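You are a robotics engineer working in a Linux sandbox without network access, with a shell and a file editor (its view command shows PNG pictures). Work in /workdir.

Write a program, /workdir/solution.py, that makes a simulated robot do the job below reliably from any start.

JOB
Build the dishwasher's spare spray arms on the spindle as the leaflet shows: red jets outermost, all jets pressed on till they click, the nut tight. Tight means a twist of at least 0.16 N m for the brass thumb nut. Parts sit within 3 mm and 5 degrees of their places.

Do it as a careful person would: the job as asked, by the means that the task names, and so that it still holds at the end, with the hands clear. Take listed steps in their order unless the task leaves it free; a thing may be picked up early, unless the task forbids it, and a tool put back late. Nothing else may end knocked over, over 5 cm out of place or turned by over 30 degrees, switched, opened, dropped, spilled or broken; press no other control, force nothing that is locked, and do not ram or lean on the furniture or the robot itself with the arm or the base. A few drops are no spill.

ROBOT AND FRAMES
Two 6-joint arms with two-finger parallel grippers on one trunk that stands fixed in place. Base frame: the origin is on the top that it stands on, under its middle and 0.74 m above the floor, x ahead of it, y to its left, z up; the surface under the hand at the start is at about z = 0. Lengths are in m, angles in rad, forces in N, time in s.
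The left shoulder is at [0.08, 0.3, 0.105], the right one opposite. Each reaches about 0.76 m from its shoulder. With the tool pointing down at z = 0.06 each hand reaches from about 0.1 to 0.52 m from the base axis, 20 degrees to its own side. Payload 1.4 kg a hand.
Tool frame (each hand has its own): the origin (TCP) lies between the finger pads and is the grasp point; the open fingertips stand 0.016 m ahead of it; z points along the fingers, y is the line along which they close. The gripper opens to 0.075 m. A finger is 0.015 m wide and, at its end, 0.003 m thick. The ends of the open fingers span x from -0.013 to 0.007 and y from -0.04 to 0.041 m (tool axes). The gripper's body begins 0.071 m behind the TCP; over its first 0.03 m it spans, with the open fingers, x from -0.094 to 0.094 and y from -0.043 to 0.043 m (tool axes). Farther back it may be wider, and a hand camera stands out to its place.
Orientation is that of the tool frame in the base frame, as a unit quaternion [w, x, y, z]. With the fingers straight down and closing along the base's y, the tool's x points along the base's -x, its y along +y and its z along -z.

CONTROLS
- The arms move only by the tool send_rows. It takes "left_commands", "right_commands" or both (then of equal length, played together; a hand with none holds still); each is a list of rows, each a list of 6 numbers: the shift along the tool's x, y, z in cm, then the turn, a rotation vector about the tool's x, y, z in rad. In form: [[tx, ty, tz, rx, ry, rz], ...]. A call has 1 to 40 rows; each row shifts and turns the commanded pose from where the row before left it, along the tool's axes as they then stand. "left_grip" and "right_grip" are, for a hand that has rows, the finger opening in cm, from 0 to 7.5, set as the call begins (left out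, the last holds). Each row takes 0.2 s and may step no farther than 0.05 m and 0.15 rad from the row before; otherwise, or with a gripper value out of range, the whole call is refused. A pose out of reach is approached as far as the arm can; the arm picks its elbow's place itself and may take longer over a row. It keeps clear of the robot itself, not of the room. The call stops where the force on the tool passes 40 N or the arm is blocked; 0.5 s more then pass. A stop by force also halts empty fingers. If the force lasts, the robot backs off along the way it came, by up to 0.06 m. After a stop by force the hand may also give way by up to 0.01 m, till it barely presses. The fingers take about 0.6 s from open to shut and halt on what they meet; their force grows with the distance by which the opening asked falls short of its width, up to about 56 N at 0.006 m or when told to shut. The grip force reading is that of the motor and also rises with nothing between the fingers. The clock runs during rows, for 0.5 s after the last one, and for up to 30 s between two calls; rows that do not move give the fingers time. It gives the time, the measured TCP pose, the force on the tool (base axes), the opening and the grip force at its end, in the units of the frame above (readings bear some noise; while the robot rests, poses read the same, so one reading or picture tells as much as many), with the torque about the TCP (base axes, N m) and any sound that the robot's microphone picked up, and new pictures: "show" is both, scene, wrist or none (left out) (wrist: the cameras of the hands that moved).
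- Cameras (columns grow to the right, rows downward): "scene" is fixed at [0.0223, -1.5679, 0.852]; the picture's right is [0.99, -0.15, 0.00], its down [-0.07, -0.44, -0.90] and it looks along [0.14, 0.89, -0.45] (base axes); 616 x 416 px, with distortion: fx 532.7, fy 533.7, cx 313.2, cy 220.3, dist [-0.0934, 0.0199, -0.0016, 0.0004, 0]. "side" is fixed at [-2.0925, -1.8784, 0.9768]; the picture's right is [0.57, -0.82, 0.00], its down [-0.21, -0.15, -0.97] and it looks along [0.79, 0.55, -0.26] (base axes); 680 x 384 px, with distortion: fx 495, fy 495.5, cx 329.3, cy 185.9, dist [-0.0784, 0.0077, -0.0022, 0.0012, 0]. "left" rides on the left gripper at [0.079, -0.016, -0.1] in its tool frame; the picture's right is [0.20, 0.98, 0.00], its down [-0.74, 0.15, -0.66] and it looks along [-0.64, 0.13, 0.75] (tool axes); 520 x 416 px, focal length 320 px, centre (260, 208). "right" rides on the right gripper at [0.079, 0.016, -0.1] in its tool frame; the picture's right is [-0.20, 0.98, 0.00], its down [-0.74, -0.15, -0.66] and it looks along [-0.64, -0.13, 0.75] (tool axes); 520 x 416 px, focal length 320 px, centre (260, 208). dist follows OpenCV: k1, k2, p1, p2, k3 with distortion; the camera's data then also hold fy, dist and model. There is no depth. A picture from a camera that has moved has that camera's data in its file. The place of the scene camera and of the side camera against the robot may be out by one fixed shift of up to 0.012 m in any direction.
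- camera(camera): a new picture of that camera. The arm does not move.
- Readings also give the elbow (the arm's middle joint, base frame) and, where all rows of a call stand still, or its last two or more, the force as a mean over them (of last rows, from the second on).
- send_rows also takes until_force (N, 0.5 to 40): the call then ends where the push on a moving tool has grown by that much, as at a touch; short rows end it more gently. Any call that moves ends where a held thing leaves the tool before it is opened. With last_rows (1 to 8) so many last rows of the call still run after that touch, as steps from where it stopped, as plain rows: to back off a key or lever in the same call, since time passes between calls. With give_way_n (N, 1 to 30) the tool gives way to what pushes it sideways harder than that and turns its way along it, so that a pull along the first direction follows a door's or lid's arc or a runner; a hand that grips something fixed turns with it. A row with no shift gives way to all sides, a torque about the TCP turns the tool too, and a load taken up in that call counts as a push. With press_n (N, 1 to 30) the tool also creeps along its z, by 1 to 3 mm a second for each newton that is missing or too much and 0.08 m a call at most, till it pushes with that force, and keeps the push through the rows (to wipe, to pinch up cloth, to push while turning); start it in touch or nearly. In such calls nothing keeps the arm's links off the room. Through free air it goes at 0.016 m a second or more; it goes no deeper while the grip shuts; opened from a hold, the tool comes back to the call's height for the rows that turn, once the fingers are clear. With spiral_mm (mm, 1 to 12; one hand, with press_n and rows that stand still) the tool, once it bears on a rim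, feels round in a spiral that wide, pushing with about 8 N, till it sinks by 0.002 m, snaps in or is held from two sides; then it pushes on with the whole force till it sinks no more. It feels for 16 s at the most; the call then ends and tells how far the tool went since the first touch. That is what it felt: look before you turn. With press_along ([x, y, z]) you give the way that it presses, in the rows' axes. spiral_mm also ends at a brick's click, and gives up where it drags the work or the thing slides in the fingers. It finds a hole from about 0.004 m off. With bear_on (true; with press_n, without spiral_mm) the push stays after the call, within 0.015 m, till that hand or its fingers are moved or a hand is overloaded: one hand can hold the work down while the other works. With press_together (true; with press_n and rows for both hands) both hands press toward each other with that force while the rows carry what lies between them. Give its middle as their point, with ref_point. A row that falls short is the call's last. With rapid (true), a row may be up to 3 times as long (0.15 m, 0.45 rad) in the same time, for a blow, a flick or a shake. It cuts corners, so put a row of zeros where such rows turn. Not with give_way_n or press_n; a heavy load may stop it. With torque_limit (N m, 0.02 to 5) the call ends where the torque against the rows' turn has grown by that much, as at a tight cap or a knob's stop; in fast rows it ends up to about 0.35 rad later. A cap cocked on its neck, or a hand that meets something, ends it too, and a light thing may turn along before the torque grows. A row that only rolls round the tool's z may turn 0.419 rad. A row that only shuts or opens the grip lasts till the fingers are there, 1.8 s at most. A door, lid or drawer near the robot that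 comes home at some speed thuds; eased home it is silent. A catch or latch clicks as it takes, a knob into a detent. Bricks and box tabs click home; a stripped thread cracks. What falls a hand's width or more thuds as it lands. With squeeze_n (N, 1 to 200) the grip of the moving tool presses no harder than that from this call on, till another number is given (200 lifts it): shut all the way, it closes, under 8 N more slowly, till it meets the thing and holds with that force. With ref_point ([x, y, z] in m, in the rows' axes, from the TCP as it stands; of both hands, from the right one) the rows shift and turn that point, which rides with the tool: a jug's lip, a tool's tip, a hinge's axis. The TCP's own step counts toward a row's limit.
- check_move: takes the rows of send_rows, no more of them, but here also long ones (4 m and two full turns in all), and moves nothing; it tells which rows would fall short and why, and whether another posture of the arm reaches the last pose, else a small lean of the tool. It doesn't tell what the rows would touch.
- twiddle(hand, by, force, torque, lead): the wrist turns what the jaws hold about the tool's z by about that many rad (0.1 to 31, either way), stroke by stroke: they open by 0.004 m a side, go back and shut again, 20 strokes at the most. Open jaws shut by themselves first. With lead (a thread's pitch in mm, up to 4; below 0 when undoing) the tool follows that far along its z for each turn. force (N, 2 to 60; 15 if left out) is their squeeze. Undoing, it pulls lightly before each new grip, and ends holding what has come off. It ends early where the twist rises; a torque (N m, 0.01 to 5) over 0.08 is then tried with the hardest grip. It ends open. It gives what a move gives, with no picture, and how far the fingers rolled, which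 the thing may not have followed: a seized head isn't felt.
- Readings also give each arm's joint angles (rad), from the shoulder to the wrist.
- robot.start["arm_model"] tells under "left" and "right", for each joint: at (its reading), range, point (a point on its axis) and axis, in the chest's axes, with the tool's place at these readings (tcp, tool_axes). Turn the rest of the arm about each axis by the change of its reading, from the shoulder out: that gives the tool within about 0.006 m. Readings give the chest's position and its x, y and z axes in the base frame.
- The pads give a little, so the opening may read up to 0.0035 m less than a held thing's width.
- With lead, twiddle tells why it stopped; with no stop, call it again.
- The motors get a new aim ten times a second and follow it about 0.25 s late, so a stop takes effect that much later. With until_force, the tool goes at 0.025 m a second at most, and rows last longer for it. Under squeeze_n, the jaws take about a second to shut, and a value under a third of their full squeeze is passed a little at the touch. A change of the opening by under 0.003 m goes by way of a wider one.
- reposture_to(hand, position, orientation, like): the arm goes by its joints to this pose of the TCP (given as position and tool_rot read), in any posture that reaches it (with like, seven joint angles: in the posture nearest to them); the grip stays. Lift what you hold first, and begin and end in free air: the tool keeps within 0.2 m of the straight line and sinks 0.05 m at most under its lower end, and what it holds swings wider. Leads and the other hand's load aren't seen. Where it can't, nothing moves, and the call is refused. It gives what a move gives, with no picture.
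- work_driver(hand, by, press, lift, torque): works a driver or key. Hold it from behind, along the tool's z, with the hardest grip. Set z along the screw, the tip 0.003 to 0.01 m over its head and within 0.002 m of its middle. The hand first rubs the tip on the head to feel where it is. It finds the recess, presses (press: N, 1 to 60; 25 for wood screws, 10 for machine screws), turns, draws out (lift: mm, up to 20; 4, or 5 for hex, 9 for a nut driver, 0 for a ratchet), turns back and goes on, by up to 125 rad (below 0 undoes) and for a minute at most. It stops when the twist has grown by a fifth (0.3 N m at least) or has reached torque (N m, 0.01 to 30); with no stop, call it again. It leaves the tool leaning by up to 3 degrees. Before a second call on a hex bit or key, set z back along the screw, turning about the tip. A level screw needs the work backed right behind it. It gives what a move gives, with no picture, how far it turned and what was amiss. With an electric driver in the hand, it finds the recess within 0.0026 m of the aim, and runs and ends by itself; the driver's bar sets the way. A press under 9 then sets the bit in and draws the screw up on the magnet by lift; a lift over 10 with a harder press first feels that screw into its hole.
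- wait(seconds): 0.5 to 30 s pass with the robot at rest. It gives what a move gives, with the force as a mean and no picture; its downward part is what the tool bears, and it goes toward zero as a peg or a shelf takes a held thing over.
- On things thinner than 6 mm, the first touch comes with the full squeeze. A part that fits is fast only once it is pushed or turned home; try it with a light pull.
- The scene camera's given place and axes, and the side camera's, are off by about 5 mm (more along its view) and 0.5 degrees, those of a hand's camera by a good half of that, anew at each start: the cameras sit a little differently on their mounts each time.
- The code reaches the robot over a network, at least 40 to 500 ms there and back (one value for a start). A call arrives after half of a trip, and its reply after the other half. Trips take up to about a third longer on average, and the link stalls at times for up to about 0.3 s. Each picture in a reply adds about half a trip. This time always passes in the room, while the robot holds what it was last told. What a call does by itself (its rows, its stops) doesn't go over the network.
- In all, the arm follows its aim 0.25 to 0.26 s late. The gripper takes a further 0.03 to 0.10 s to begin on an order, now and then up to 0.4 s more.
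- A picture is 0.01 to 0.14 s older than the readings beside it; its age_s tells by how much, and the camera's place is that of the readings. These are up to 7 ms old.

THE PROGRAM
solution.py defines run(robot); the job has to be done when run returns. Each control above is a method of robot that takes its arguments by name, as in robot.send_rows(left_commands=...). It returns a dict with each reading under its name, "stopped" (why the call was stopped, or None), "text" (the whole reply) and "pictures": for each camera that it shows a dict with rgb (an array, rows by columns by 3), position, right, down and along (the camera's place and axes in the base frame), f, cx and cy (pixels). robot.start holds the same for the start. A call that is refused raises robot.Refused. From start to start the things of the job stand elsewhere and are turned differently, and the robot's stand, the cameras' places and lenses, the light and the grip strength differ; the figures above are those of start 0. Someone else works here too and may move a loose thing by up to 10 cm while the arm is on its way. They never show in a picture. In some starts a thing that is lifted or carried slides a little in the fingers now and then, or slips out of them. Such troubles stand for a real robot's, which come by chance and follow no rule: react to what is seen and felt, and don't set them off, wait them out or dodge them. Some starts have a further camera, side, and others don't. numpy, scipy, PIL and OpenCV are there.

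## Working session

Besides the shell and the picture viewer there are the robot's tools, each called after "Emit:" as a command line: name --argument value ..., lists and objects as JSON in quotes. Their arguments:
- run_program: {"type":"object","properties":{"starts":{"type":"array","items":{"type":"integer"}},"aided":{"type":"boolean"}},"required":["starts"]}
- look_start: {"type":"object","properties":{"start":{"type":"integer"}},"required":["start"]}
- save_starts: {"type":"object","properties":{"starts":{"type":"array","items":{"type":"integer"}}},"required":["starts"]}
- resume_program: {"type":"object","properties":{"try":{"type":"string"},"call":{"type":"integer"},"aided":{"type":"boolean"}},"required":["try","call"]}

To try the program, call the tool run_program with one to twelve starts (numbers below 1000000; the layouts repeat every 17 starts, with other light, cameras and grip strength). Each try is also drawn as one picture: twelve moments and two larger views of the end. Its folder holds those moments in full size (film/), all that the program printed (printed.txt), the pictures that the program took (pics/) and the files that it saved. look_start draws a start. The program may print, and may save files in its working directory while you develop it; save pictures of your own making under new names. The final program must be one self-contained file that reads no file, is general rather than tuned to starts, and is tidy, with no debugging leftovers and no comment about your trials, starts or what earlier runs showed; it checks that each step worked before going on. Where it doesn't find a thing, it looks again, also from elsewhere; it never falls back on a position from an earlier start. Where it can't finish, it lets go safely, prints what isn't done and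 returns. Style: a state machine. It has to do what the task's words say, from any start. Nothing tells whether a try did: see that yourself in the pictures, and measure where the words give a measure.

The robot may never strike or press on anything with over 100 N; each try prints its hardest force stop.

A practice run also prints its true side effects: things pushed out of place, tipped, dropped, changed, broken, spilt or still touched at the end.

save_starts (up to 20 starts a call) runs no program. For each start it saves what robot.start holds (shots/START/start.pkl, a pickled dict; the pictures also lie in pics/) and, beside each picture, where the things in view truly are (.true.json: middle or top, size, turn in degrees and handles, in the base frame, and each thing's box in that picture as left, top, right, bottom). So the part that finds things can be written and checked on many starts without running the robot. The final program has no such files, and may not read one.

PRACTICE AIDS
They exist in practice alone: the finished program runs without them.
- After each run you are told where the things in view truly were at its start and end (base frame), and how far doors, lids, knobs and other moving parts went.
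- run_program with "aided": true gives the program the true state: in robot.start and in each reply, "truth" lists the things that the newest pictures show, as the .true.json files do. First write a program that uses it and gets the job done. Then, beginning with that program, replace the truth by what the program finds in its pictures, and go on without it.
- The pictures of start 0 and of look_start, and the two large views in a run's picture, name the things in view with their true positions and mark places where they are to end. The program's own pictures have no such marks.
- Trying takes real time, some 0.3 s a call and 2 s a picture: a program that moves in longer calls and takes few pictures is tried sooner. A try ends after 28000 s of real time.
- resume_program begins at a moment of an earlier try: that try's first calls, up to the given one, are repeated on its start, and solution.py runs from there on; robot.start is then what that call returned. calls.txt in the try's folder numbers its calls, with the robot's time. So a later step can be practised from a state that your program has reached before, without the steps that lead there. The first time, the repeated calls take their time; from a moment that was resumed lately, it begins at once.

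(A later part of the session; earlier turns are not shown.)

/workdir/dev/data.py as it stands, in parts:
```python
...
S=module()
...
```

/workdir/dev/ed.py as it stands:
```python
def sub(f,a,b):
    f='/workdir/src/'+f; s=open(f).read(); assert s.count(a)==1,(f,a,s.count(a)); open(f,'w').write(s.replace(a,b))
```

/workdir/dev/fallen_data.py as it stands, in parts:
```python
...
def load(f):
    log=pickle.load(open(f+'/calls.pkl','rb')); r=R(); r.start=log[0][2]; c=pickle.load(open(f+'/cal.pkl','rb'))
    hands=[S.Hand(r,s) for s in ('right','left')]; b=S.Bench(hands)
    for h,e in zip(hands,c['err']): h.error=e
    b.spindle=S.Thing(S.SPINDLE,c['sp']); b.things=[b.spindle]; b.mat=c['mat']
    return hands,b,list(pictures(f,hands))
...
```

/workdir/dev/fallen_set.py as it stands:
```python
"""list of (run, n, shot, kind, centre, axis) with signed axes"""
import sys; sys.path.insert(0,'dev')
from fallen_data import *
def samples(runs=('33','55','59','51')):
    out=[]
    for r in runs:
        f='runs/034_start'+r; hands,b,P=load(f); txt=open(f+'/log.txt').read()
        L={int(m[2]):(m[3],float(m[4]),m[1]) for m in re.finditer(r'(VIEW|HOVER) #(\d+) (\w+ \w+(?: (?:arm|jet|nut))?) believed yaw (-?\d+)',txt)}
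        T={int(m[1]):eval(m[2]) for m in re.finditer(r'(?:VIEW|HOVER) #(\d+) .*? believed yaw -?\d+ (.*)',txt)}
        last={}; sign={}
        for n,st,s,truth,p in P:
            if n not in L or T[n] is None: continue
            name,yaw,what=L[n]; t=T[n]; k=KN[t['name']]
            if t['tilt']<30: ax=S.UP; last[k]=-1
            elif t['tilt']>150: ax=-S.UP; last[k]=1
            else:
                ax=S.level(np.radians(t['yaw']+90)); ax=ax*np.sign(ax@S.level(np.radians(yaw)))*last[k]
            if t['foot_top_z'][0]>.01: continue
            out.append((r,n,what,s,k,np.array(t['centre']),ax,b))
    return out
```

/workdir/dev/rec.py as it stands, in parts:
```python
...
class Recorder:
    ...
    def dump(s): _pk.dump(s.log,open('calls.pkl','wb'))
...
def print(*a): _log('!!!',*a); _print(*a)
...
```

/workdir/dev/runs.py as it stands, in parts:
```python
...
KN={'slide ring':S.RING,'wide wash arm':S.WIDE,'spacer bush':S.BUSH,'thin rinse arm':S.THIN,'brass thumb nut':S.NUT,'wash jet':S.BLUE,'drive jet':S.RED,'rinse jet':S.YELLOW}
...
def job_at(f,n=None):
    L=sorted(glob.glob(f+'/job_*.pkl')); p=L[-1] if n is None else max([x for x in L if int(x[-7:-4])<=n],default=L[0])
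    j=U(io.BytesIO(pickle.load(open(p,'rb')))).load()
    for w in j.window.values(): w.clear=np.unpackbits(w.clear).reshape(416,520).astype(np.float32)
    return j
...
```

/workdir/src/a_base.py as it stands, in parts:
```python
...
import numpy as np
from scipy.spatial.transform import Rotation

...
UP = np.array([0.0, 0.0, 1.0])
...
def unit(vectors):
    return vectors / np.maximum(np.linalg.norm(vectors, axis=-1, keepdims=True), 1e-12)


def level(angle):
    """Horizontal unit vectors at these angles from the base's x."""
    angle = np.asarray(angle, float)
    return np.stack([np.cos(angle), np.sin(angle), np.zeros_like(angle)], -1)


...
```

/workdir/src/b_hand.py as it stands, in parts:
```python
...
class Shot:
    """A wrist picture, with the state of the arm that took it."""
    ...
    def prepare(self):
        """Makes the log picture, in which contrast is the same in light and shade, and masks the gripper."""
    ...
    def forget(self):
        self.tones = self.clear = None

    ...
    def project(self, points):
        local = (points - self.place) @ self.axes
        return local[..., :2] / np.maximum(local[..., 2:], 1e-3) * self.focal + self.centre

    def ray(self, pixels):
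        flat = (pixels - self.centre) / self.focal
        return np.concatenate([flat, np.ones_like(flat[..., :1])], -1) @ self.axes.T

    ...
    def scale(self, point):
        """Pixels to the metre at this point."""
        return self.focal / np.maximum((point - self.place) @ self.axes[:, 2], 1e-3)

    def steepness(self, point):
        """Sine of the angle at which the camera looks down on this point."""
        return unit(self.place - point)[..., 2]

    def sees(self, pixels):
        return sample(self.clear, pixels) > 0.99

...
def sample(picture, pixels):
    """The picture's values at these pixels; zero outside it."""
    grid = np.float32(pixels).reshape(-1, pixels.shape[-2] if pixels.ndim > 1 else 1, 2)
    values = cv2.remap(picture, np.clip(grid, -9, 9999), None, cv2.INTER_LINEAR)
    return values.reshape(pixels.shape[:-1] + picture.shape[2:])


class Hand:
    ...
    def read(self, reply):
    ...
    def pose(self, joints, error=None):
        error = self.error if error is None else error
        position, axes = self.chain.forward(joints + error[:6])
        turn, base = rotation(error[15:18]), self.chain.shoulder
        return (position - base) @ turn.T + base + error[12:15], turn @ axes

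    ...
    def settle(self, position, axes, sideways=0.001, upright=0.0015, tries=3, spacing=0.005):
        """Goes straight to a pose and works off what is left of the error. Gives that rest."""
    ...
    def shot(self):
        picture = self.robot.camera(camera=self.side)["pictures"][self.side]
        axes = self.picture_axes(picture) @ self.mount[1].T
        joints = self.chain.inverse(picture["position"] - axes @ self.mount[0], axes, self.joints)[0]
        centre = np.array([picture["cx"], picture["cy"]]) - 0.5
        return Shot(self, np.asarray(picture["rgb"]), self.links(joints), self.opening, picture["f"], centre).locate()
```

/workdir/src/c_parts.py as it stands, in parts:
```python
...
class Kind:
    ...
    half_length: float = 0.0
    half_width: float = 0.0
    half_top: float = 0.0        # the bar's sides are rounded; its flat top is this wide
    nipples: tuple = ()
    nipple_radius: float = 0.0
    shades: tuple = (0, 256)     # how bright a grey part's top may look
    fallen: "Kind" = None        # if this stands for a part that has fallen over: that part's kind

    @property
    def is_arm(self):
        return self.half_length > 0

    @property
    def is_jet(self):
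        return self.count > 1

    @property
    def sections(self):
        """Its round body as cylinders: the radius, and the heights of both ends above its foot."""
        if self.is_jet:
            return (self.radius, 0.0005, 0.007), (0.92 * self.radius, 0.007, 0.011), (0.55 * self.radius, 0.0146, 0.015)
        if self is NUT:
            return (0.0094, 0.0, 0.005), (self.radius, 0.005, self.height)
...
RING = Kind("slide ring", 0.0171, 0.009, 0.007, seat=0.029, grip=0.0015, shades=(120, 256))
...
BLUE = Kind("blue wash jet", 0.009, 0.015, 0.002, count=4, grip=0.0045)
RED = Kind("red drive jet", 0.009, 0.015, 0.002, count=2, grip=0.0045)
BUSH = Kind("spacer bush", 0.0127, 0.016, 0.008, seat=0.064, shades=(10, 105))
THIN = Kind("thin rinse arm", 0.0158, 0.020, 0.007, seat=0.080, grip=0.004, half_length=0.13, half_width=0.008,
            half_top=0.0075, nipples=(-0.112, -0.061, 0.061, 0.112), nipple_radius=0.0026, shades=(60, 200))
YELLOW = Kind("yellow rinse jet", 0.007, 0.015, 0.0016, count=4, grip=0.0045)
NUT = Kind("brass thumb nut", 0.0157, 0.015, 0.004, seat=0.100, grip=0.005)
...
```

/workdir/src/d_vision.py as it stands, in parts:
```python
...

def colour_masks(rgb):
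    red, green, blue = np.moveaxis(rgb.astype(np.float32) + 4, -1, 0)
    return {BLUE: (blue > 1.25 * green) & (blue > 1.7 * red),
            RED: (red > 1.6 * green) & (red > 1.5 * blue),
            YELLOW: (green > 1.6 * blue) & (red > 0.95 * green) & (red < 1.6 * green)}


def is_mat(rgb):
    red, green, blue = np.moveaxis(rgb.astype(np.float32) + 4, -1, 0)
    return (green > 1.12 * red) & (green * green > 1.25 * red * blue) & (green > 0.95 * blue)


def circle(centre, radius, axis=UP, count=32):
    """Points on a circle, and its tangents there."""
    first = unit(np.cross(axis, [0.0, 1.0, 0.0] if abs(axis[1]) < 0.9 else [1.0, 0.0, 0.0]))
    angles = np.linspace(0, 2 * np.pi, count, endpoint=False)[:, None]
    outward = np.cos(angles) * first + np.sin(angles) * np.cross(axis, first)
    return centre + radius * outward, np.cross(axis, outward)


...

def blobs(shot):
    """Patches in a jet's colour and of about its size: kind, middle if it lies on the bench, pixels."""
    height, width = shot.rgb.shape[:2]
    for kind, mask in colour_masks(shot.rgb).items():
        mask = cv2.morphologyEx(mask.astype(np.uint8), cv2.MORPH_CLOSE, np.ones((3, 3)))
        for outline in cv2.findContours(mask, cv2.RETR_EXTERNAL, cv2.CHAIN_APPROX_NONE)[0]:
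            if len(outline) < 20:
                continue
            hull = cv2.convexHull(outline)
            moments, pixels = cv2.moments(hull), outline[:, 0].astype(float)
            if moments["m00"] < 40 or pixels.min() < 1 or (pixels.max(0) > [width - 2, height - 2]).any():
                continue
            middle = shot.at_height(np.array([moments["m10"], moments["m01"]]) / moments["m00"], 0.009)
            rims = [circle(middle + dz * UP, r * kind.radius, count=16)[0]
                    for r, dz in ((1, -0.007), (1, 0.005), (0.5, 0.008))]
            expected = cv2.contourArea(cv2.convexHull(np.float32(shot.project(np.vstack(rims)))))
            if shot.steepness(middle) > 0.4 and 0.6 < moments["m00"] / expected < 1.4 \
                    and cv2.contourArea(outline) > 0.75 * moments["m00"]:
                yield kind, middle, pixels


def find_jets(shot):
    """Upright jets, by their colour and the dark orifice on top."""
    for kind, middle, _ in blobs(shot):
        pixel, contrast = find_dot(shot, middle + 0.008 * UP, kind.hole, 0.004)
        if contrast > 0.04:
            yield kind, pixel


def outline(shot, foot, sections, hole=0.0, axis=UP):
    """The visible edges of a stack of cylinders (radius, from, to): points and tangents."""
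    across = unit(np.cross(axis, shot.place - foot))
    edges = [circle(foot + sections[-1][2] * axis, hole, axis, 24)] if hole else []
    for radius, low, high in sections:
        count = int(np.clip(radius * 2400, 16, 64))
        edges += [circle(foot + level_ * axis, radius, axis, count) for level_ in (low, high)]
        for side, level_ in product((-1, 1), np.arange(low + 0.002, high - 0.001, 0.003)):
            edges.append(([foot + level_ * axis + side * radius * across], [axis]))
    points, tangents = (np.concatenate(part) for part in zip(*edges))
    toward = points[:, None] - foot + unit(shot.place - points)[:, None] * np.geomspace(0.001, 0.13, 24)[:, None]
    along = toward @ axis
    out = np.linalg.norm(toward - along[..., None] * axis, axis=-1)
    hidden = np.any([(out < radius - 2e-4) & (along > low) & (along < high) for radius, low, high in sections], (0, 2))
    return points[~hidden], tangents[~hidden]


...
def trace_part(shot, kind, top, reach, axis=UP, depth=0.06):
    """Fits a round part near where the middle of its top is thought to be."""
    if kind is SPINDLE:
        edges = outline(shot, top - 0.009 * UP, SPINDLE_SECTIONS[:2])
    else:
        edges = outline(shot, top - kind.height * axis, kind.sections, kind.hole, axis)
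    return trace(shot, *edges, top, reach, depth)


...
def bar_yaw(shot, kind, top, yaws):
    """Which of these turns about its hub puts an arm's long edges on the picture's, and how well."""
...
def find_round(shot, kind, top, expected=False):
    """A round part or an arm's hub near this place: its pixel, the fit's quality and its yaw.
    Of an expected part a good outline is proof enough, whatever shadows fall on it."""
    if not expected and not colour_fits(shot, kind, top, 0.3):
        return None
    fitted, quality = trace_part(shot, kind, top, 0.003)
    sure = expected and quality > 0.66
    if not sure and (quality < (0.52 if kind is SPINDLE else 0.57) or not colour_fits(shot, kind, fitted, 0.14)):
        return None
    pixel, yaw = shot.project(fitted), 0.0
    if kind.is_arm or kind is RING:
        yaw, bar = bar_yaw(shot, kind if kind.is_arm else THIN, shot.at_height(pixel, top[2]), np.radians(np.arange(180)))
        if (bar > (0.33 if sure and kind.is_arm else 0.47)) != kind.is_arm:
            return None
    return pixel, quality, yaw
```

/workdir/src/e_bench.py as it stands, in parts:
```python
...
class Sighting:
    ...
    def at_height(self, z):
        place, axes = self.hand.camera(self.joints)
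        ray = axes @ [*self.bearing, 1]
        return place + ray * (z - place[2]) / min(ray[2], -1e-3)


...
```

```bash
cd /workdir && cp -r src bak/src_034 && python3 - <<'EOF'
import sys; sys.path.insert(0,'dev')
from ed import sub
sub('c_parts.py','''    @property
    def sections(self):''','''    @property
    def holes(self):
        """Radii of the openings in its foot and in its top."""
        return 0.52 * self.radius if self.is_jet else self.hole, self.hole

    @property
    def sections(self):''')
sub('d_vision.py','''    red, green, blue = np.moveaxis(rgb.astype(np.float32) + 4, -1, 0)
    return {BLUE: (blue > 1.25 * green) & (blue > 1.7 * red),
            RED: (red > 1.6 * green) & (red > 1.5 * blue),
            YELLOW: (green > 1.6 * blue) & (red > 0.95 * green) & (red < 1.6 * green)}
''','''    red, green, blue = np.moveaxis(rgb.astype(np.float32) + 4, -1, 0)
    return {BLUE: (blue > 1.25 * green) & (blue > 1.7 * red),
            RED: (red > 1.6 * green) & (red > 1.5 * blue),
            YELLOW: (green > 1.6 * blue) & (red > 0.95 * green) & (red < 1.6 * green),
            NUT: (green > 1.35 * blue) & (red > 0.9 * green) & (red < 1.7 * green),
            BUSH: (green < 80) & (green < 1.3 * red) & ~is_mat(rgb),
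            RING: (green > 95) & ~is_mat(rgb)}
''')
sub('d_vision.py','''def blobs(shot):
    """Patches in a jet's colour and of about its size: kind, middle if it lies on the bench, pixels."""
    height, width = shot.rgb.shape[:2]
    for kind, mask in colour_masks(shot.rgb).items():
        mask = cv2.morphologyEx(mask.astype(np.uint8), cv2.MORPH_CLOSE, np.ones((3, 3)))
        for outline in cv2.findContours(mask, cv2.RETR_EXTERNAL, cv2.CHAIN_APPROX_NONE)[0]:
            if len(outline) < 20:
                continue
            hull = cv2.convexHull(outline)
            moments, pixels = cv2.moments(hull), outline[:, 0].astype(float)
''','''def blobs(shot, kinds):
    """Patches in a small part's colour and of about its size: the kind, and its middle if it lies on the bench."""
    (height, width), masks = shot.rgb.shape[:2], colour_masks(shot.rgb)
    for kind in kinds:
        mask = cv2.morphologyEx(masks[kind].astype(np.uint8), cv2.MORPH_CLOSE, np.ones((3, 3)))
        contours, family = cv2.findContours(mask, cv2.RETR_CCOMP, cv2.CHAIN_APPROX_NONE)
        for i, contour in enumerate(contours):
            if len(contour) < 20 or family[0, i, 3] >= 0:
                continue
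            moments, pixels = cv2.moments(cv2.convexHull(contour)), contour[:, 0]
''')
sub('d_vision.py','''            if shot.steepness(middle) > 0.4 and 0.6 < moments["m00"] / expected < 1.4 \\
                    and cv2.contourArea(outline) > 0.75 * moments["m00"]:
                yield kind, middle, pixels
''','''            if shot.steepness(middle) > 0.4 and (0.6 if kind.is_jet else 0.25) < moments["m00"] / expected < 1.4 \\
                    and cv2.contourArea(contour) > 0.75 * moments["m00"]:
                yield kind, middle
''')
sub('d_vision.py','for kind, middle, _ in blobs(shot):','for kind, middle in blobs(shot, (BLUE, RED, YELLOW)):')
sub('d_vision.py','''def outline(shot, foot, sections, hole=0.0, axis=UP):''','''def outline(shot, foot, sections, holes=(), axis=UP):''')
sub('d_vision.py','''    edges = [circle(foot + sections[-1][2] * axis, hole, axis, 24)] if hole else []
''','''    edges = [circle(foot + end * axis, hole, axis, 24) for hole, end in zip(holes, (0, sections[-1][2]))]
''')
sub('d_vision.py','kind.sections, kind.hole, axis)','kind.sections, kind.holes, axis)')
sub('d_vision.py','''    if kind.is_arm or kind is RING:
        yaw, bar = bar_yaw(shot, kind if kind.is_arm else THIN, shot.at_height(pixel, top[2]), np.radians(np.arange(180)))
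        if (bar > (0.33 if sure and kind.is_arm else 0.47)) != kind.is_arm:
            return None
    return pixel, quality, yaw
''','''    if kind.is_arm or kind is RING:
        yaw, bar = bar_yaw(shot, kind if kind.is_arm else THIN, shot.at_height(pixel, top[2]), np.radians(np.arange(180)))
        if (bar > (0.33 if sure and kind.is_arm else 0.47)) != kind.is_arm:
            return None
    return pixel, quality, yaw * kind.is_arm


def likeness(kind, axis, ticks, distance):
    """Pictures of a part whose top points along `axis` (in the axes of the line of sight) and of the ground
    round it. Whatever the light and the colours, a sum of them is close to the real picture."""
    depths = np.linspace(ticks[0], ticks[-1], 2 * len(ticks) - 1)
    zoom = 1 + depths / distance
    x, y = ticks[:, None] * zoom, ticks[:, None, None] * zoom
    along = x * axis[0] + y * axis[1] + depths * axis[2]
    out = np.sqrt(np.maximum(x * x + y * y + depths * depths - along * along, 0))
    sections = np.array(kind.sections)
    inside = out < np.interp(along + kind.height / 2, sections[:, 1:].ravel(), sections[:, 0].repeat(2), -1, -1)
    solid, first = inside.any(2, keepdims=True), inside.argmax(2)[..., None]
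    hole = solid & (np.take_along_axis(out, first, 2) < np.where(np.take_along_axis(along, first, 2) < 0, *kind.holes))
    slopes = np.gradient(cv2.GaussianBlur(np.where(solid, first, len(ticks)) / 2, (0, 0), 0.6))
    normals = unit(np.dstack([*slopes, np.ones(solid.shape)]))
    return np.dstack([solid - 0.7 * hole, normals * (solid & ~hole), ~solid, ~solid * np.dstack(np.meshgrid(ticks, ticks))])


def find_attitude(shot, kind, middle, believed):
    """Which way a small part's top points, by its outline and its shading, and where its middle is.
    None if no such part is near this place."""
    half, slack = 16, 5
    cell = 1.2 * np.hypot(kind.radius, kind.height / 2) / half
    ticks, sight = np.arange(-half - slack, half + slack + 1) * cell, unit(middle - shot.place)
    across = unit(np.cross(shot.axes[:, 1], sight))
    view = np.array([across, np.cross(sight, across), sight])
    grid = middle + ticks[:, None] * view[0] + ticks[:, None, None] * view[1]
    patch = cv2.GaussianBlur(sample(shot.rgb, shot.project(grid)).astype(float), (0, 0), 0.7)
    windows = sliding_window_view(patch, (2 * half + 1,) * 2, (0, 1)).reshape(-1, 3, (2 * half + 1) ** 2)
    middles, blur = grid[half:-half, half:-half].reshape(-1, 3), np.hypot(0.7, 0.8 / (shot.scale(middle) * cell))
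    fits = []
    for axis in ATTITUDES:
        pictures = likeness(kind, view @ axis, ticks[slack:-slack], np.linalg.norm(middle - shot.place))
        basis = np.linalg.qr(cv2.GaussianBlur(pictures, (0, 0), blur).reshape(windows.shape[2], -1))[0]
        rests = (windows ** 2).sum((1, 2)) - ((windows @ basis) ** 2).sum((1, 2))
        best, reach = rests.argmin(), kind.height / 2 * axis
        top, quality = trace_part(shot, kind, middles[best] + reach, 0.002, axis, 0.03)
        unexplained = (rests[best] + 1) / (windows[best].var(1).sum() * windows.shape[2] + 1)
        cost = np.log(rests[best] + 1) - 5 * quality - 0.2 * (axis @ believed > 0.9)
        fits.append((cost, axis, top - reach, quality, unexplained))
    _, axis, middle, quality, unexplained = min(fits, key=lambda fit: fit[0])
    find_attitude.last = quality, unexplained
    return (axis, middle) if quality > 0.5 and unexplained < 0.5 else None
''')
sub('d_vision.py','''def colour_masks(rgb):''','''# Where the top of a small part may point: up, down, or any level way.
ATTITUDES = np.vstack([UP, -UP, level(np.radians(np.arange(0, 360, 15)))])


def colour_masks(rgb):''')
sub('a_base.py','''from scipy.spatial''','''from numpy.lib.stride_tricks import sliding_window_view
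from scipy.spatial''')
EOF
cat > dev/ev_att.py <<'EOF'
import sys; sys.path.insert(0,'dev')
from fallen_set import *
import collections,time
C=collections.Counter(); Q=[]; t0=time.time()
for r,n,what,s,k,c,ax,b in samples():
    s.prepare()
    if s.sees(s.project(c)):
        B=[m for kk,m in S.blobs(s,[k]) if np.linalg.norm(s.project(m)-s.project(c))/s.scale(c)<.012]; key=k.name.split()[-1]+what[0]+('u' if ax[2]>.9 else 'f')
        C[key,'all']+=1; C[key,'blob']+=bool(B)
        o=S.find_attitude(s,k,B[0] if B else c,S.UP); Q.append((key,*S.find_attitude.last))
        d=None if o is None else o[0]@ax; d=abs(d) if d and k in(S.BUSH,S.RING) else d
        if o is None or d<.9 or not B: print(r,n,what,k.name,ax,'blob',bool(B),None if o is None else o[0],'q %.2f u %.2f'%S.find_attitude.last)
        if o is not None and d>.9: C[key,'right']+=1; e=np.linalg.norm(s.at_height(s.project(o[1]),c[2])-c); e>.004 and print('   far',r,n,e)
    s.forget()
for k in sorted({k for k,_ in C}): print(k,[C[k,x] for x in('all','blob','right')],'q min %.2f u max %.2f'%(min(q for kk,q,u in Q if kk==k),max(u for kk,q,u in Q if kk==k)))
print(time.time()-t0)
EOF
python3 dev/ev_att.py
```

```text
33 137 HOVER blue wash jet [-0.87 -0.48  0.  ] blob False [-0.87 -0.5   0.  ] q 0.72 u 0.10
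33 243 HOVER yellow rinse jet [-0. -0. -1.] blob True [0. 0. 1.] q 0.73 u 0.24
33 294 HOVER brass thumb nut [0. 0. 1.] blob False [0. 0. 1.] q 0.84 u 0.19
   far 33 294 0.005102844859281645
33 320 HOVER brass thumb nut [-0.69  0.72 -0.  ] blob False [-1.  0.  0.] q 0.51 u 0.47
33 338 VIEW brass thumb nut [-0. -0. -1.] blob True [0. 0. 1.] q 0.85 u 0.06
33 341 VIEW brass thumb nut [-0. -0. -1.] blob False [0. 0. 1.] q 0.77 u 0.40
33 345 HOVER brass thumb nut [-0. -0. -1.] blob False [-0. -0. -1.] q 0.74 u 0.20
33 368 HOVER brass thumb nut [ 0.71 -0.71 -0.  ] blob False None q 0.45 u 0.41
33 395 HOVER spacer bush [0. 0. 1.] blob False [0. 0. 1.] q 0.85 u 0.07
33 422 HOVER spacer bush [-0.71  0.71 -0.  ] blob False [-0.71  0.71  0.  ] q 0.86 u 0.39
   far 33 422 0.006212619605663179
33 478 HOVER red drive jet [-0. -0. -1.] blob False [-0. -0. -1.] q 0.70 u 0.14
   far 33 478 0.005780529382358087
33 498 VIEW red drive jet [ 0.71 -0.71 -0.  ] blob True [-0.71  0.71  0.  ] q 0.71 u 0.08
33 502 HOVER red drive jet [ 0.71 -0.71 -0.  ] blob False [ 0.71 -0.71  0.  ] q 0.77 u 0.10
   far 33 525 0.004158989241613353
   far 55 85 0.004330161902152847
55 108 HOVER blue wash jet [-0.73  0.68 -0.  ] blob False [ 0.87 -0.5   0.  ] q 0.58 u 0.27
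55 162 HOVER blue wash jet [ 0.71 -0.71  0.  ] blob False [ 0.5  -0.87  0.  ] q 0.56 u 0.37
   far 55 162 0.00938637933665341
55 310 VIEW brass thumb nut [ 0.5  -0.87 -0.  ] blob False [0.71 0.71 0.  ] q 0.53 u 0.28
55 319 HOVER brass thumb nut [ 0.5  -0.87 -0.  ] blob False [ 0.5  -0.87  0.  ] q 0.82 u 0.26
55 348 HOVER brass thumb nut [-0. -0. -1.] blob True [0. 0. 1.] q 0.74 u 0.26
   far 55 365 0.0054557834323921165
55 385 VIEW brass thumb nut [0. 0. 1.] blob False [0. 0. 1.] q 0.93 u 0.24
55 414 HOVER spacer bush [ 0.26 -0.97  0.  ] blob False [ 0.26 -0.97  0.  ] q 0.88 u 0.38
   far 55 464 0.005469611041604066
55 493 HOVER red drive jet [-0. -0. -1.] blob True [0. 0. 1.] q 0.67 u 0.20
55 521 HOVER slide ring [0. 0. 1.] blob False [0. 0. 1.] q 0.80 u 0.23
55 539 VIEW slide ring [-0.71 -0.71 -0.  ] blob False [-0.71 -0.71  0.  ] q 0.69 u 0.31
   far 55 539 0.008057499941209396
55 543 VIEW slide ring [-0.71 -0.71 -0.  ] blob False [-0.71 -0.71  0.  ] q 0.75 u 0.28
55 547 HOVER slide ring [-0.71 -0.71 -0.  ] blob False None q 0.39 u 0.31
55 566 VIEW slide ring [0. 0. 1.] blob False [0. 0. 1.] q 0.96 u 0.14
59 87 HOVER blue wash jet [0. 0. 1.] blob True None q 0.46 u 0.22
   far 59 116 0.0040053274038286965
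59 142 HOVER blue wash jet [-0.87 -0.5   0.  ] blob False [-0.87 -0.5   0.  ] q 0.70 u 0.09
59 187 VIEW blue wash jet [ 0.89  0.45 -0.  ] blob True [-0.87 -0.5   0.  ] q 0.68 u 0.12
59 261 HOVER yellow rinse jet [-0. -0. -1.] blob True [0. 0. 1.] q 0.68 u 0.20
59 323 HOVER brass thumb nut [0. 0. 1.] blob False [0. 0. 1.] q 0.82 u 0.19
59 360 HOVER brass thumb nut [0. 0. 1.] blob True None q 0.45 u 0.40
59 378 VIEW brass thumb nut [0.87 0.5  0.  ] blob True [-0.87 -0.5   0.  ] q 0.60 u 0.28
59 383 VIEW brass thumb nut [0.87 0.5  0.  ] blob True [-0.87 -0.5   0.  ] q 0.63 u 0.23
59 387 HOVER brass thumb nut [0.87 0.5  0.  ] blob False [0.87 0.5  0.  ] q 0.75 u 0.24
59 441 HOVER spacer bush [0. 0. 1.] blob False [0. 0. 1.] q 0.81 u 0.05
   far 59 441 0.00437584971105994
   far 51 113 0.0059269861136867245
   far 51 163 0.004441771004345585
   far 51 189 0.005397770837690186
   far 51 214 0.005665476383397455
bushHf [2, 0, 2] q min 0.86 u max 0.39
bushHu [3, 1, 3] q min 0.81 u max 0.15
bushVf [4, 4, 4] q min 0.76 u max 0.15
bushVu [4, 4, 4] q min 0.75 u max 0.15
jetHf [24, 18, 20] q min 0.56 u max 0.37
jetHu [13, 13, 12] q min 0.46 u max 0.29
jetVf [54, 54, 52] q min 0.55 u max 0.21
jetVu [18, 18, 18] q min 0.55 u max 0.20
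nutHf [8, 3, 5] q min 0.45 u max 0.47
nutHu [4, 2, 3] q min 0.45 u max 0.40
nutVf [18, 16, 13] q min 0.53 u max 0.44
nutVu [6, 5, 6] q min 0.80 u max 0.24
ringHf [1, 0, 0] q min 0.39 u max 0.31
ringHu [3, 2, 3] q min 0.80 u max 0.23
ringVf [4, 2, 4] q min 0.69 u max 0.31
ringVu [4, 3, 4] q min 0.78 u max 0.14
85.4010398387909
```

```bash
cd /workdir && cat > dev/mk_att.py <<'EOF'
import sys; sys.path.insert(0,'dev')
from fallen_set import *
R=[]
def add(r,n,what,s,k,c,ax):
    s.prepare()
    if s.sees(s.project(c)):
        x,y=np.maximum(s.project(c).round().astype(int)-100,0)
        R.append((r,n,what,k.name,c,ax,dict(rgb=s.rgb[y:y+200,x:x+200].copy(),clear=s.clear[y:y+200,x:x+200].astype(np.uint8),centre=s.centre-[x,y],focal=s.focal,place=s.place,axes=s.axes)))
    s.forget()
for r,n,what,s,k,c,ax,b in samples(): add(r,n,what,s,k,c,ax)
for f in sorted(glob.glob('runs/033_*')):
    j=job_at(f); txt=open(f+'/log.txt').read()
    want={int(m[2]):m[1] for m in re.finditer(r'plan (\w+ \w+(?: (?:arm|jet|nut))?) (?:left|right).*\n.*FETCH\n(?:.*settle.*\n)*.*look #(\d+)',txt)}
    for n,st,s,truth,p in pictures(f,j.hands):
        if n not in want: continue
        kind=[k for k in S.PARTS if k.name==want[n]][0]
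        if kind.is_arm: continue
        P,_=s.hand.pose(s.joints); T=[t for t in truth if KN.get(t['name']) is kind and np.linalg.norm(t['centre'][:2]-P[:2])<.015]
        if T and T[0]['tilt']<5: add('u'+f[-2:],n,'HOVER',s,kind,np.array(T[0]['centre']),S.UP)
pickle.dump(R,open('dev/att.pkl','wb'))
EOF
python3 dev/mk_att.py; cat > dev/ev_att.py <<'EOF'
import sys; sys.path.insert(0,'dev')
from runs import *
import collections,time
from multiprocessing import Pool
K={k.name:k for k in S.PARTS}; R=pickle.load(open('dev/att.pkl','rb'))
def shot(d):
    s=S.Shot(None,d['rgb'],None,0,d['focal'],d['centre'],d['place'],d['axes']); s.tones=np.log(cv2.GaussianBlur(s.rgb.astype(np.float32),(0,0),.6)+10); s.clear=d['clear'].astype(np.float32); return s
def one(i):
    r,n,what,k,c,ax,d=R[i]; s=shot(d); k=K[k]
    B=[m for kk,m in S.blobs(s,[k]) if np.linalg.norm(s.project(m)-s.project(c))/s.scale(c)<.012]
    seed=s.at_height(s.project(B[0]),c[2]) if B and what=='VIEW' else c
    S.find_attitude(s,k,seed,S.UP); return S.find_attitude.fits
if __name__=='__main__':
    t0=time.time(); F=Pool(2).map(one,range(len(R)),8); pickle.dump(F,open('/tmp/F.pkl','wb')); print('%.0f s'%(time.time()-t0))
    for lam,bias in((5,.2),(5,0),(3,0),(3,.1),(2,0)):
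        bad=collections.Counter(); L=[]
        for (r,n,what,k,c,ax,_),f in zip(R,F):
            q,u=np.array([x[3] for x in f]),np.array([x[0]+5*x[3] for x in f]); u[0]+=.2; Q=u-lam*q; Q[0]-=bias; d=S.ATTITUDES@ax; d=np.abs(d) if k[0]=='s' else d; b=Q.argmin(); key=k.split()[-1]+what[0]+'fu'[int(ax[2]>.9)]
            wrong=d[b]<.9 or q[b]<.5; bad[key]+=wrong
            if wrong: L.append('%s/%d%s%s:%.0f(%.2f q%.2f)'%(r,n,what[0],k[:2],np.degrees(np.arccos(min(d[b],1))),Q[d>.9].min()-Q[b],q[b]))
        print(lam,bias,' '.join('%s %d'%x for x in sorted(bad.items()) if x[1])); print('     ',' '.join(L))
EOF
python3 - <<'EOF'
import sys; sys.path.insert(0,'dev')
from ed import sub
sub('d_vision.py','    find_attitude.last = quality, unexplained\n','    find_attitude.fits = fits\n')
sub('d_vision.py','''    hidden = np.any([(out < radius - 2e-4) & (along > low) & (along < high) for radius, low, high in sections], (0, 2))
''','''    hidden = (out < girth(sections, along) - 2e-4).any(1)
''')
sub('d_vision.py','''def outline(shot, foot''','''def girth(sections, heights):
    """The radius of a stack of cylinders at these heights. Cones bridge the gaps between them."""
    sections = np.array(sections)
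    return np.interp(heights, np.maximum.accumulate(sections[:, 1:].ravel()), sections[:, 0].repeat(2), -1, -1)


def outline(shot, foot''')
sub('d_vision.py','''    sections = np.array(kind.sections)
    inside = out < np.interp(along + kind.height / 2, sections[:, 1:].ravel(), sections[:, 0].repeat(2), -1, -1)
''','''    inside = out < girth(kind.sections, along + kind.height / 2)
''')
sub('d_vision.py','middles[best] + reach, 0.002, axis','middles[best] + reach, 0.004, axis')
EOF
python3 dev/ev_att.py
```

```text
71 s
5 0.2 jetHf 2 jetHu 1 jetVf 2 nutHf 2 nutHu 1 nutVf 4 ringHf 1
      33/320Hbr:31(0.40 q0.57) 33/338Vbr:180(0.78 q0.85) 33/368Hbr:150(0.28 q0.49) 33/498Vre:180(0.06 q0.70) 55/108Hbl:167(0.62 q0.60) 55/162Hbl:45(0.09 q0.53) 55/310Vbr:165(0.24 q0.55) 55/547Hsl:90(0.10 q0.40) 59/87Hbl:90(0.81 q0.54) 59/187Vbl:177(0.08 q0.67) 59/378Vbr:180(0.13 q0.60) 59/383Vbr:180(0.17 q0.63) u55/562Hbr:180(0.61 q0.67)
5 0 jetHf 2 jetHu 2 jetVf 2 jetVu 1 nutHf 2 nutHu 1 nutVf 4 ringHf 1
      33/320Hbr:31(0.40 q0.57) 33/338Vbr:180(0.58 q0.85) 33/368Hbr:150(0.28 q0.49) 33/498Vre:180(0.06 q0.70) 55/108Hbl:167(0.62 q0.60) 55/162Hbl:45(0.09 q0.53) 55/310Vbr:165(0.24 q0.55) 55/547Hsl:90(0.10 q0.40) 59/87Hbl:90(1.01 q0.54) 59/187Vbl:177(0.08 q0.67) 59/378Vbr:180(0.13 q0.60) 59/383Vbr:180(0.17 q0.63) 59/557Vre:90(0.06 q0.61) u55/562Hbr:180(0.81 q0.67) u59/548Hye:90(0.11 q0.64)
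3 0 jetHf 2 jetHu 2 jetVf 2 jetVu 1 nutHf 2 nutHu 1 nutVf 4 ringHf 1
      33/320Hbr:31(0.27 q0.57) 33/338Vbr:180(0.40 q0.85) 33/368Hbr:150(0.21 q0.49) 33/498Vre:180(0.11 q0.70) 55/108Hbl:152(0.54 q0.59) 55/162Hbl:45(0.07 q0.53) 55/310Vbr:165(0.06 q0.55) 55/547Hsl:90(0.28 q0.40) 59/87Hbl:90(0.65 q0.54) 59/187Vbl:177(0.08 q0.67) 59/378Vbr:180(0.13 q0.60) 59/383Vbr:180(0.17 q0.63) 59/557Vre:90(0.07 q0.52) u55/562Hbr:180(0.40 q0.67) u59/548Hye:90(0.10 q0.64)
3 0.1 jetHf 2 jetHu 1 jetVf 3 nutHf 2 nutHu 1 nutVf 4 ringHf 1
      33/320Hbr:31(0.27 q0.57) 33/338Vbr:180(0.50 q0.85) 33/368Hbr:150(0.21 q0.49) 33/498Vre:180(0.11 q0.70) 55/108Hbl:152(0.54 q0.59) 55/162Hbl:45(0.07 q0.53) 55/310Vbr:165(0.06 q0.55) 55/547Hsl:90(0.28 q0.40) 59/87Hbl:90(0.55 q0.54) 59/187Vbl:177(0.08 q0.67) 59/378Vbr:180(0.13 q0.60) 59/383Vbr:180(0.17 q0.63) 51/135Vbl:180(0.03 q0.62) u55/562Hbr:180(0.30 q0.67)
2 0 jetHf 2 jetHu 3 jetVf 3 jetVu 1 nutHf 2 nutHu 1 nutVf 4 ringHf 1
      33/320Hbr:31(0.20 q0.57) 33/338Vbr:180(0.32 q0.85) 33/368Hbr:150(0.18 q0.49) 33/498Vre:180(0.13 q0.70) 55/108Hbl:152(0.52 q0.59) 55/162Hbl:45(0.07 q0.53) 55/310Vbr:0(0.00 q0.46) 55/547Hsl:90(0.37 q0.40) 59/87Hbl:90(0.46 q0.54) 59/187Vbl:177(0.08 q0.67) 59/378Vbr:180(0.14 q0.60) 59/383Vbr:180(0.17 q0.63) 59/557Vre:90(0.10 q0.52) 51/135Vbl:180(0.08 q0.62) u55/296Hbl:90(0.06 q0.49) u55/562Hbr:180(0.19 q0.67) u59/548Hye:90(0.09 q0.64)
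```

```bash
cd /workdir && python3 - <<'EOF'
import re
s=open('src/d_vision.py').read()
i=s.index('def likeness(')
s=s[:i]+'''def likeness(kind, axis, middle, rays, cell):
    """Pictures of a part and of the ground round it, along these rays from the origin. Whatever
    the light and the colours, some sum of them is close to the real picture."""
    count = int(2 * np.hypot(kind.radius, kind.height / 2) / cell) + 1
    offsets = rays[:, :, None] * (np.linalg.norm(middle) + np.arange(-count, count + 1)[:, None] * cell / 2) - middle
    along = offsets @ axis
    out = np.sqrt(np.maximum((offsets * offsets).sum(-1) - along * along, 0))
    inside = out < girth(kind.sections, along + kind.height / 2)
    solid, first = inside.any(2, keepdims=True), inside.argmax(2)[..., None]
    hole = solid & (np.take_along_axis(out, first, 2) < np.where(np.take_along_axis(along, first, 2) < 0, *kind.holes))
    slopes = np.gradient(cv2.GaussianBlur(np.where(solid, first, count) / 2, (0, 0), 0.6))
    normals = unit(np.dstack([*slopes, np.ones(solid.shape)]))
    return np.dstack([solid - 0.7 * hole, normals * (solid & ~hole), ~solid * rays])


def find_attitude(shot, kind, middle, believed):
    """Which way a small part's top points, by its outline and its shading, and where its middle is.
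    None if no such part is near this place."""
    cell = np.hypot(kind.radius, kind.height / 2) / 13
    ticks = np.arange(-HALF, HALF+1) * cell * shot.scale(middle)
    pixels = shot.project(middle) + np.dstack(np.meshgrid(ticks, ticks))
    patch = cv2.GaussianBlur(sample(shot.rgb, pixels).astype(float), (0, 0), 0.7).reshape(-1, 3)
    rays, blur = unit(shot.ray(pixels)), np.hypot(0.7, 0.8 / (shot.scale(middle) * cell))
    fits = []
    for axis in ATTITUDES:
        top, quality = trace_part(shot, kind, middle + kind.height / 2 * axis, REACH, axis, 0.03)
        fitted = top - kind.height / 2 * axis
        pictures = cv2.GaussianBlur(likeness(kind, axis, fitted - shot.place, rays, cell), (0, 0), blur).reshape(len(patch), -1)
        rest = patch - pictures @ np.linalg.lstsq(pictures, patch, rcond=None)[0]
        unexplained = (rest.var(0).sum() + 1) / (patch.var(0).sum() + 1)
        fits.append((np.log(unexplained) - 5 * quality - 0.2 * (axis @ believed > 0.9), axis, fitted, quality, unexplained))
    _, axis, middle, quality, unexplained = min(fits, key=lambda fit: fit[0])
    find_attitude.fits = fits
    return (axis, middle) if quality > 0.5 and unexplained < 0.5 else None
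HALF,REACH=16,.004
'''
open('src/d_vision.py','w').write(s)
EOF
sed -i '/sliding_window_view/d' src/a_base.py; python3 dev/ev_att.py
```

```text
70 s
5 0.2 jetHu 1 jetVf 5 nutHf 1 nutVf 3
      33/320Hbr:179(0.15 q0.81) 33/338Vbr:180(0.58 q0.85) 33/341Vbr:180(0.31 q0.82) 55/104Vbl:28(0.02 q0.73) 55/224Vye:180(0.10 q0.71) 55/254Vye:44(0.18 q0.74) 59/192Vbl:177(0.35 q0.58) 59/383Vbr:180(0.17 q0.63) 59/531Vre:89(0.04 q0.64) u59/353Hre:90(0.07 q0.61)
5 0 jetHu 6 jetVf 4 nutHf 1 nutVf 3
      33/320Hbr:179(0.15 q0.81) 33/338Vbr:180(0.38 q0.85) 33/341Vbr:180(0.11 q0.82) 55/104Vbl:28(0.02 q0.73) 55/254Vye:44(0.18 q0.74) 59/192Vbl:177(0.35 q0.58) 59/383Vbr:180(0.17 q0.63) 59/531Vre:89(0.04 q0.64) u51/394Hbl:90(0.07 q0.59) u51/509Hre:90(0.05 q0.63) u59/308Hbl:90(0.05 q0.62) u59/353Hre:90(0.27 q0.61) u59/529Hye:90(0.16 q0.61) u59/548Hye:90(0.19 q0.59)
3 0 jetHu 7 jetVf 4 jetVu 1 nutHf 2 nutVf 3
      33/320Hbr:179(0.12 q0.81) 33/338Vbr:180(0.20 q0.85) 33/341Vbr:180(0.03 q0.82) 33/498Vre:105(0.06 q0.67) 55/224Vye:180(0.09 q0.71) 55/254Vye:44(0.08 q0.74) 59/192Vbl:177(0.38 q0.58) 59/383Vbr:180(0.11 q0.63) 59/387Hbr:180(0.01 q0.68) 59/557Vre:90(0.02 q0.47) u51/394Hbl:90(0.03 q0.59) u51/509Hre:90(0.02 q0.63) u52/127Hye:90(0.12 q0.63) u59/308Hbl:90(0.02 q0.62) u59/353Hre:90(0.31 q0.61) u59/529Hye:90(0.14 q0.61) u59/548Hye:90(0.24 q0.59)
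3 0.1 jetHu 4 jetVf 4 nutHf 2 nutVf 3
      33/320Hbr:179(0.12 q0.81) 33/338Vbr:180(0.30 q0.85) 33/341Vbr:180(0.13 q0.82) 33/498Vre:105(0.06 q0.67) 55/224Vye:180(0.19 q0.71) 55/254Vye:44(0.08 q0.74) 59/192Vbl:177(0.38 q0.58) 59/383Vbr:180(0.11 q0.63) 59/387Hbr:180(0.01 q0.68) u52/127Hye:90(0.02 q0.63) u59/353Hre:90(0.21 q0.61) u59/529Hye:90(0.04 q0.61) u59/548Hye:90(0.14 q0.59)
2 0 jetHf 1 jetHu 6 jetVf 4 jetVu 1 nutHf 3 nutVf 3
      33/320Hbr:179(0.10 q0.81) 33/338Vbr:180(0.11 q0.85) 33/498Vre:105(0.11 q0.67) 55/224Vye:180(0.19 q0.71) 55/254Vye:44(0.03 q0.74) 55/310Vbr:60(0.04 q0.52) 55/319Hbr:180(0.00 q0.71) 59/142Hbl:75(0.02 q0.59) 59/192Vbl:177(0.39 q0.58) 59/383Vbr:180(0.08 q0.63) 59/387Hbr:180(0.06 q0.68) 59/557Vre:90(0.09 q0.47) u51/394Hbl:90(0.01 q0.59) u51/509Hre:90(0.01 q0.63) u52/127Hye:90(0.19 q0.63) u59/353Hre:90(0.33 q0.61) u59/529Hye:90(0.14 q0.61) u59/548Hye:90(0.27 q0.59)
```

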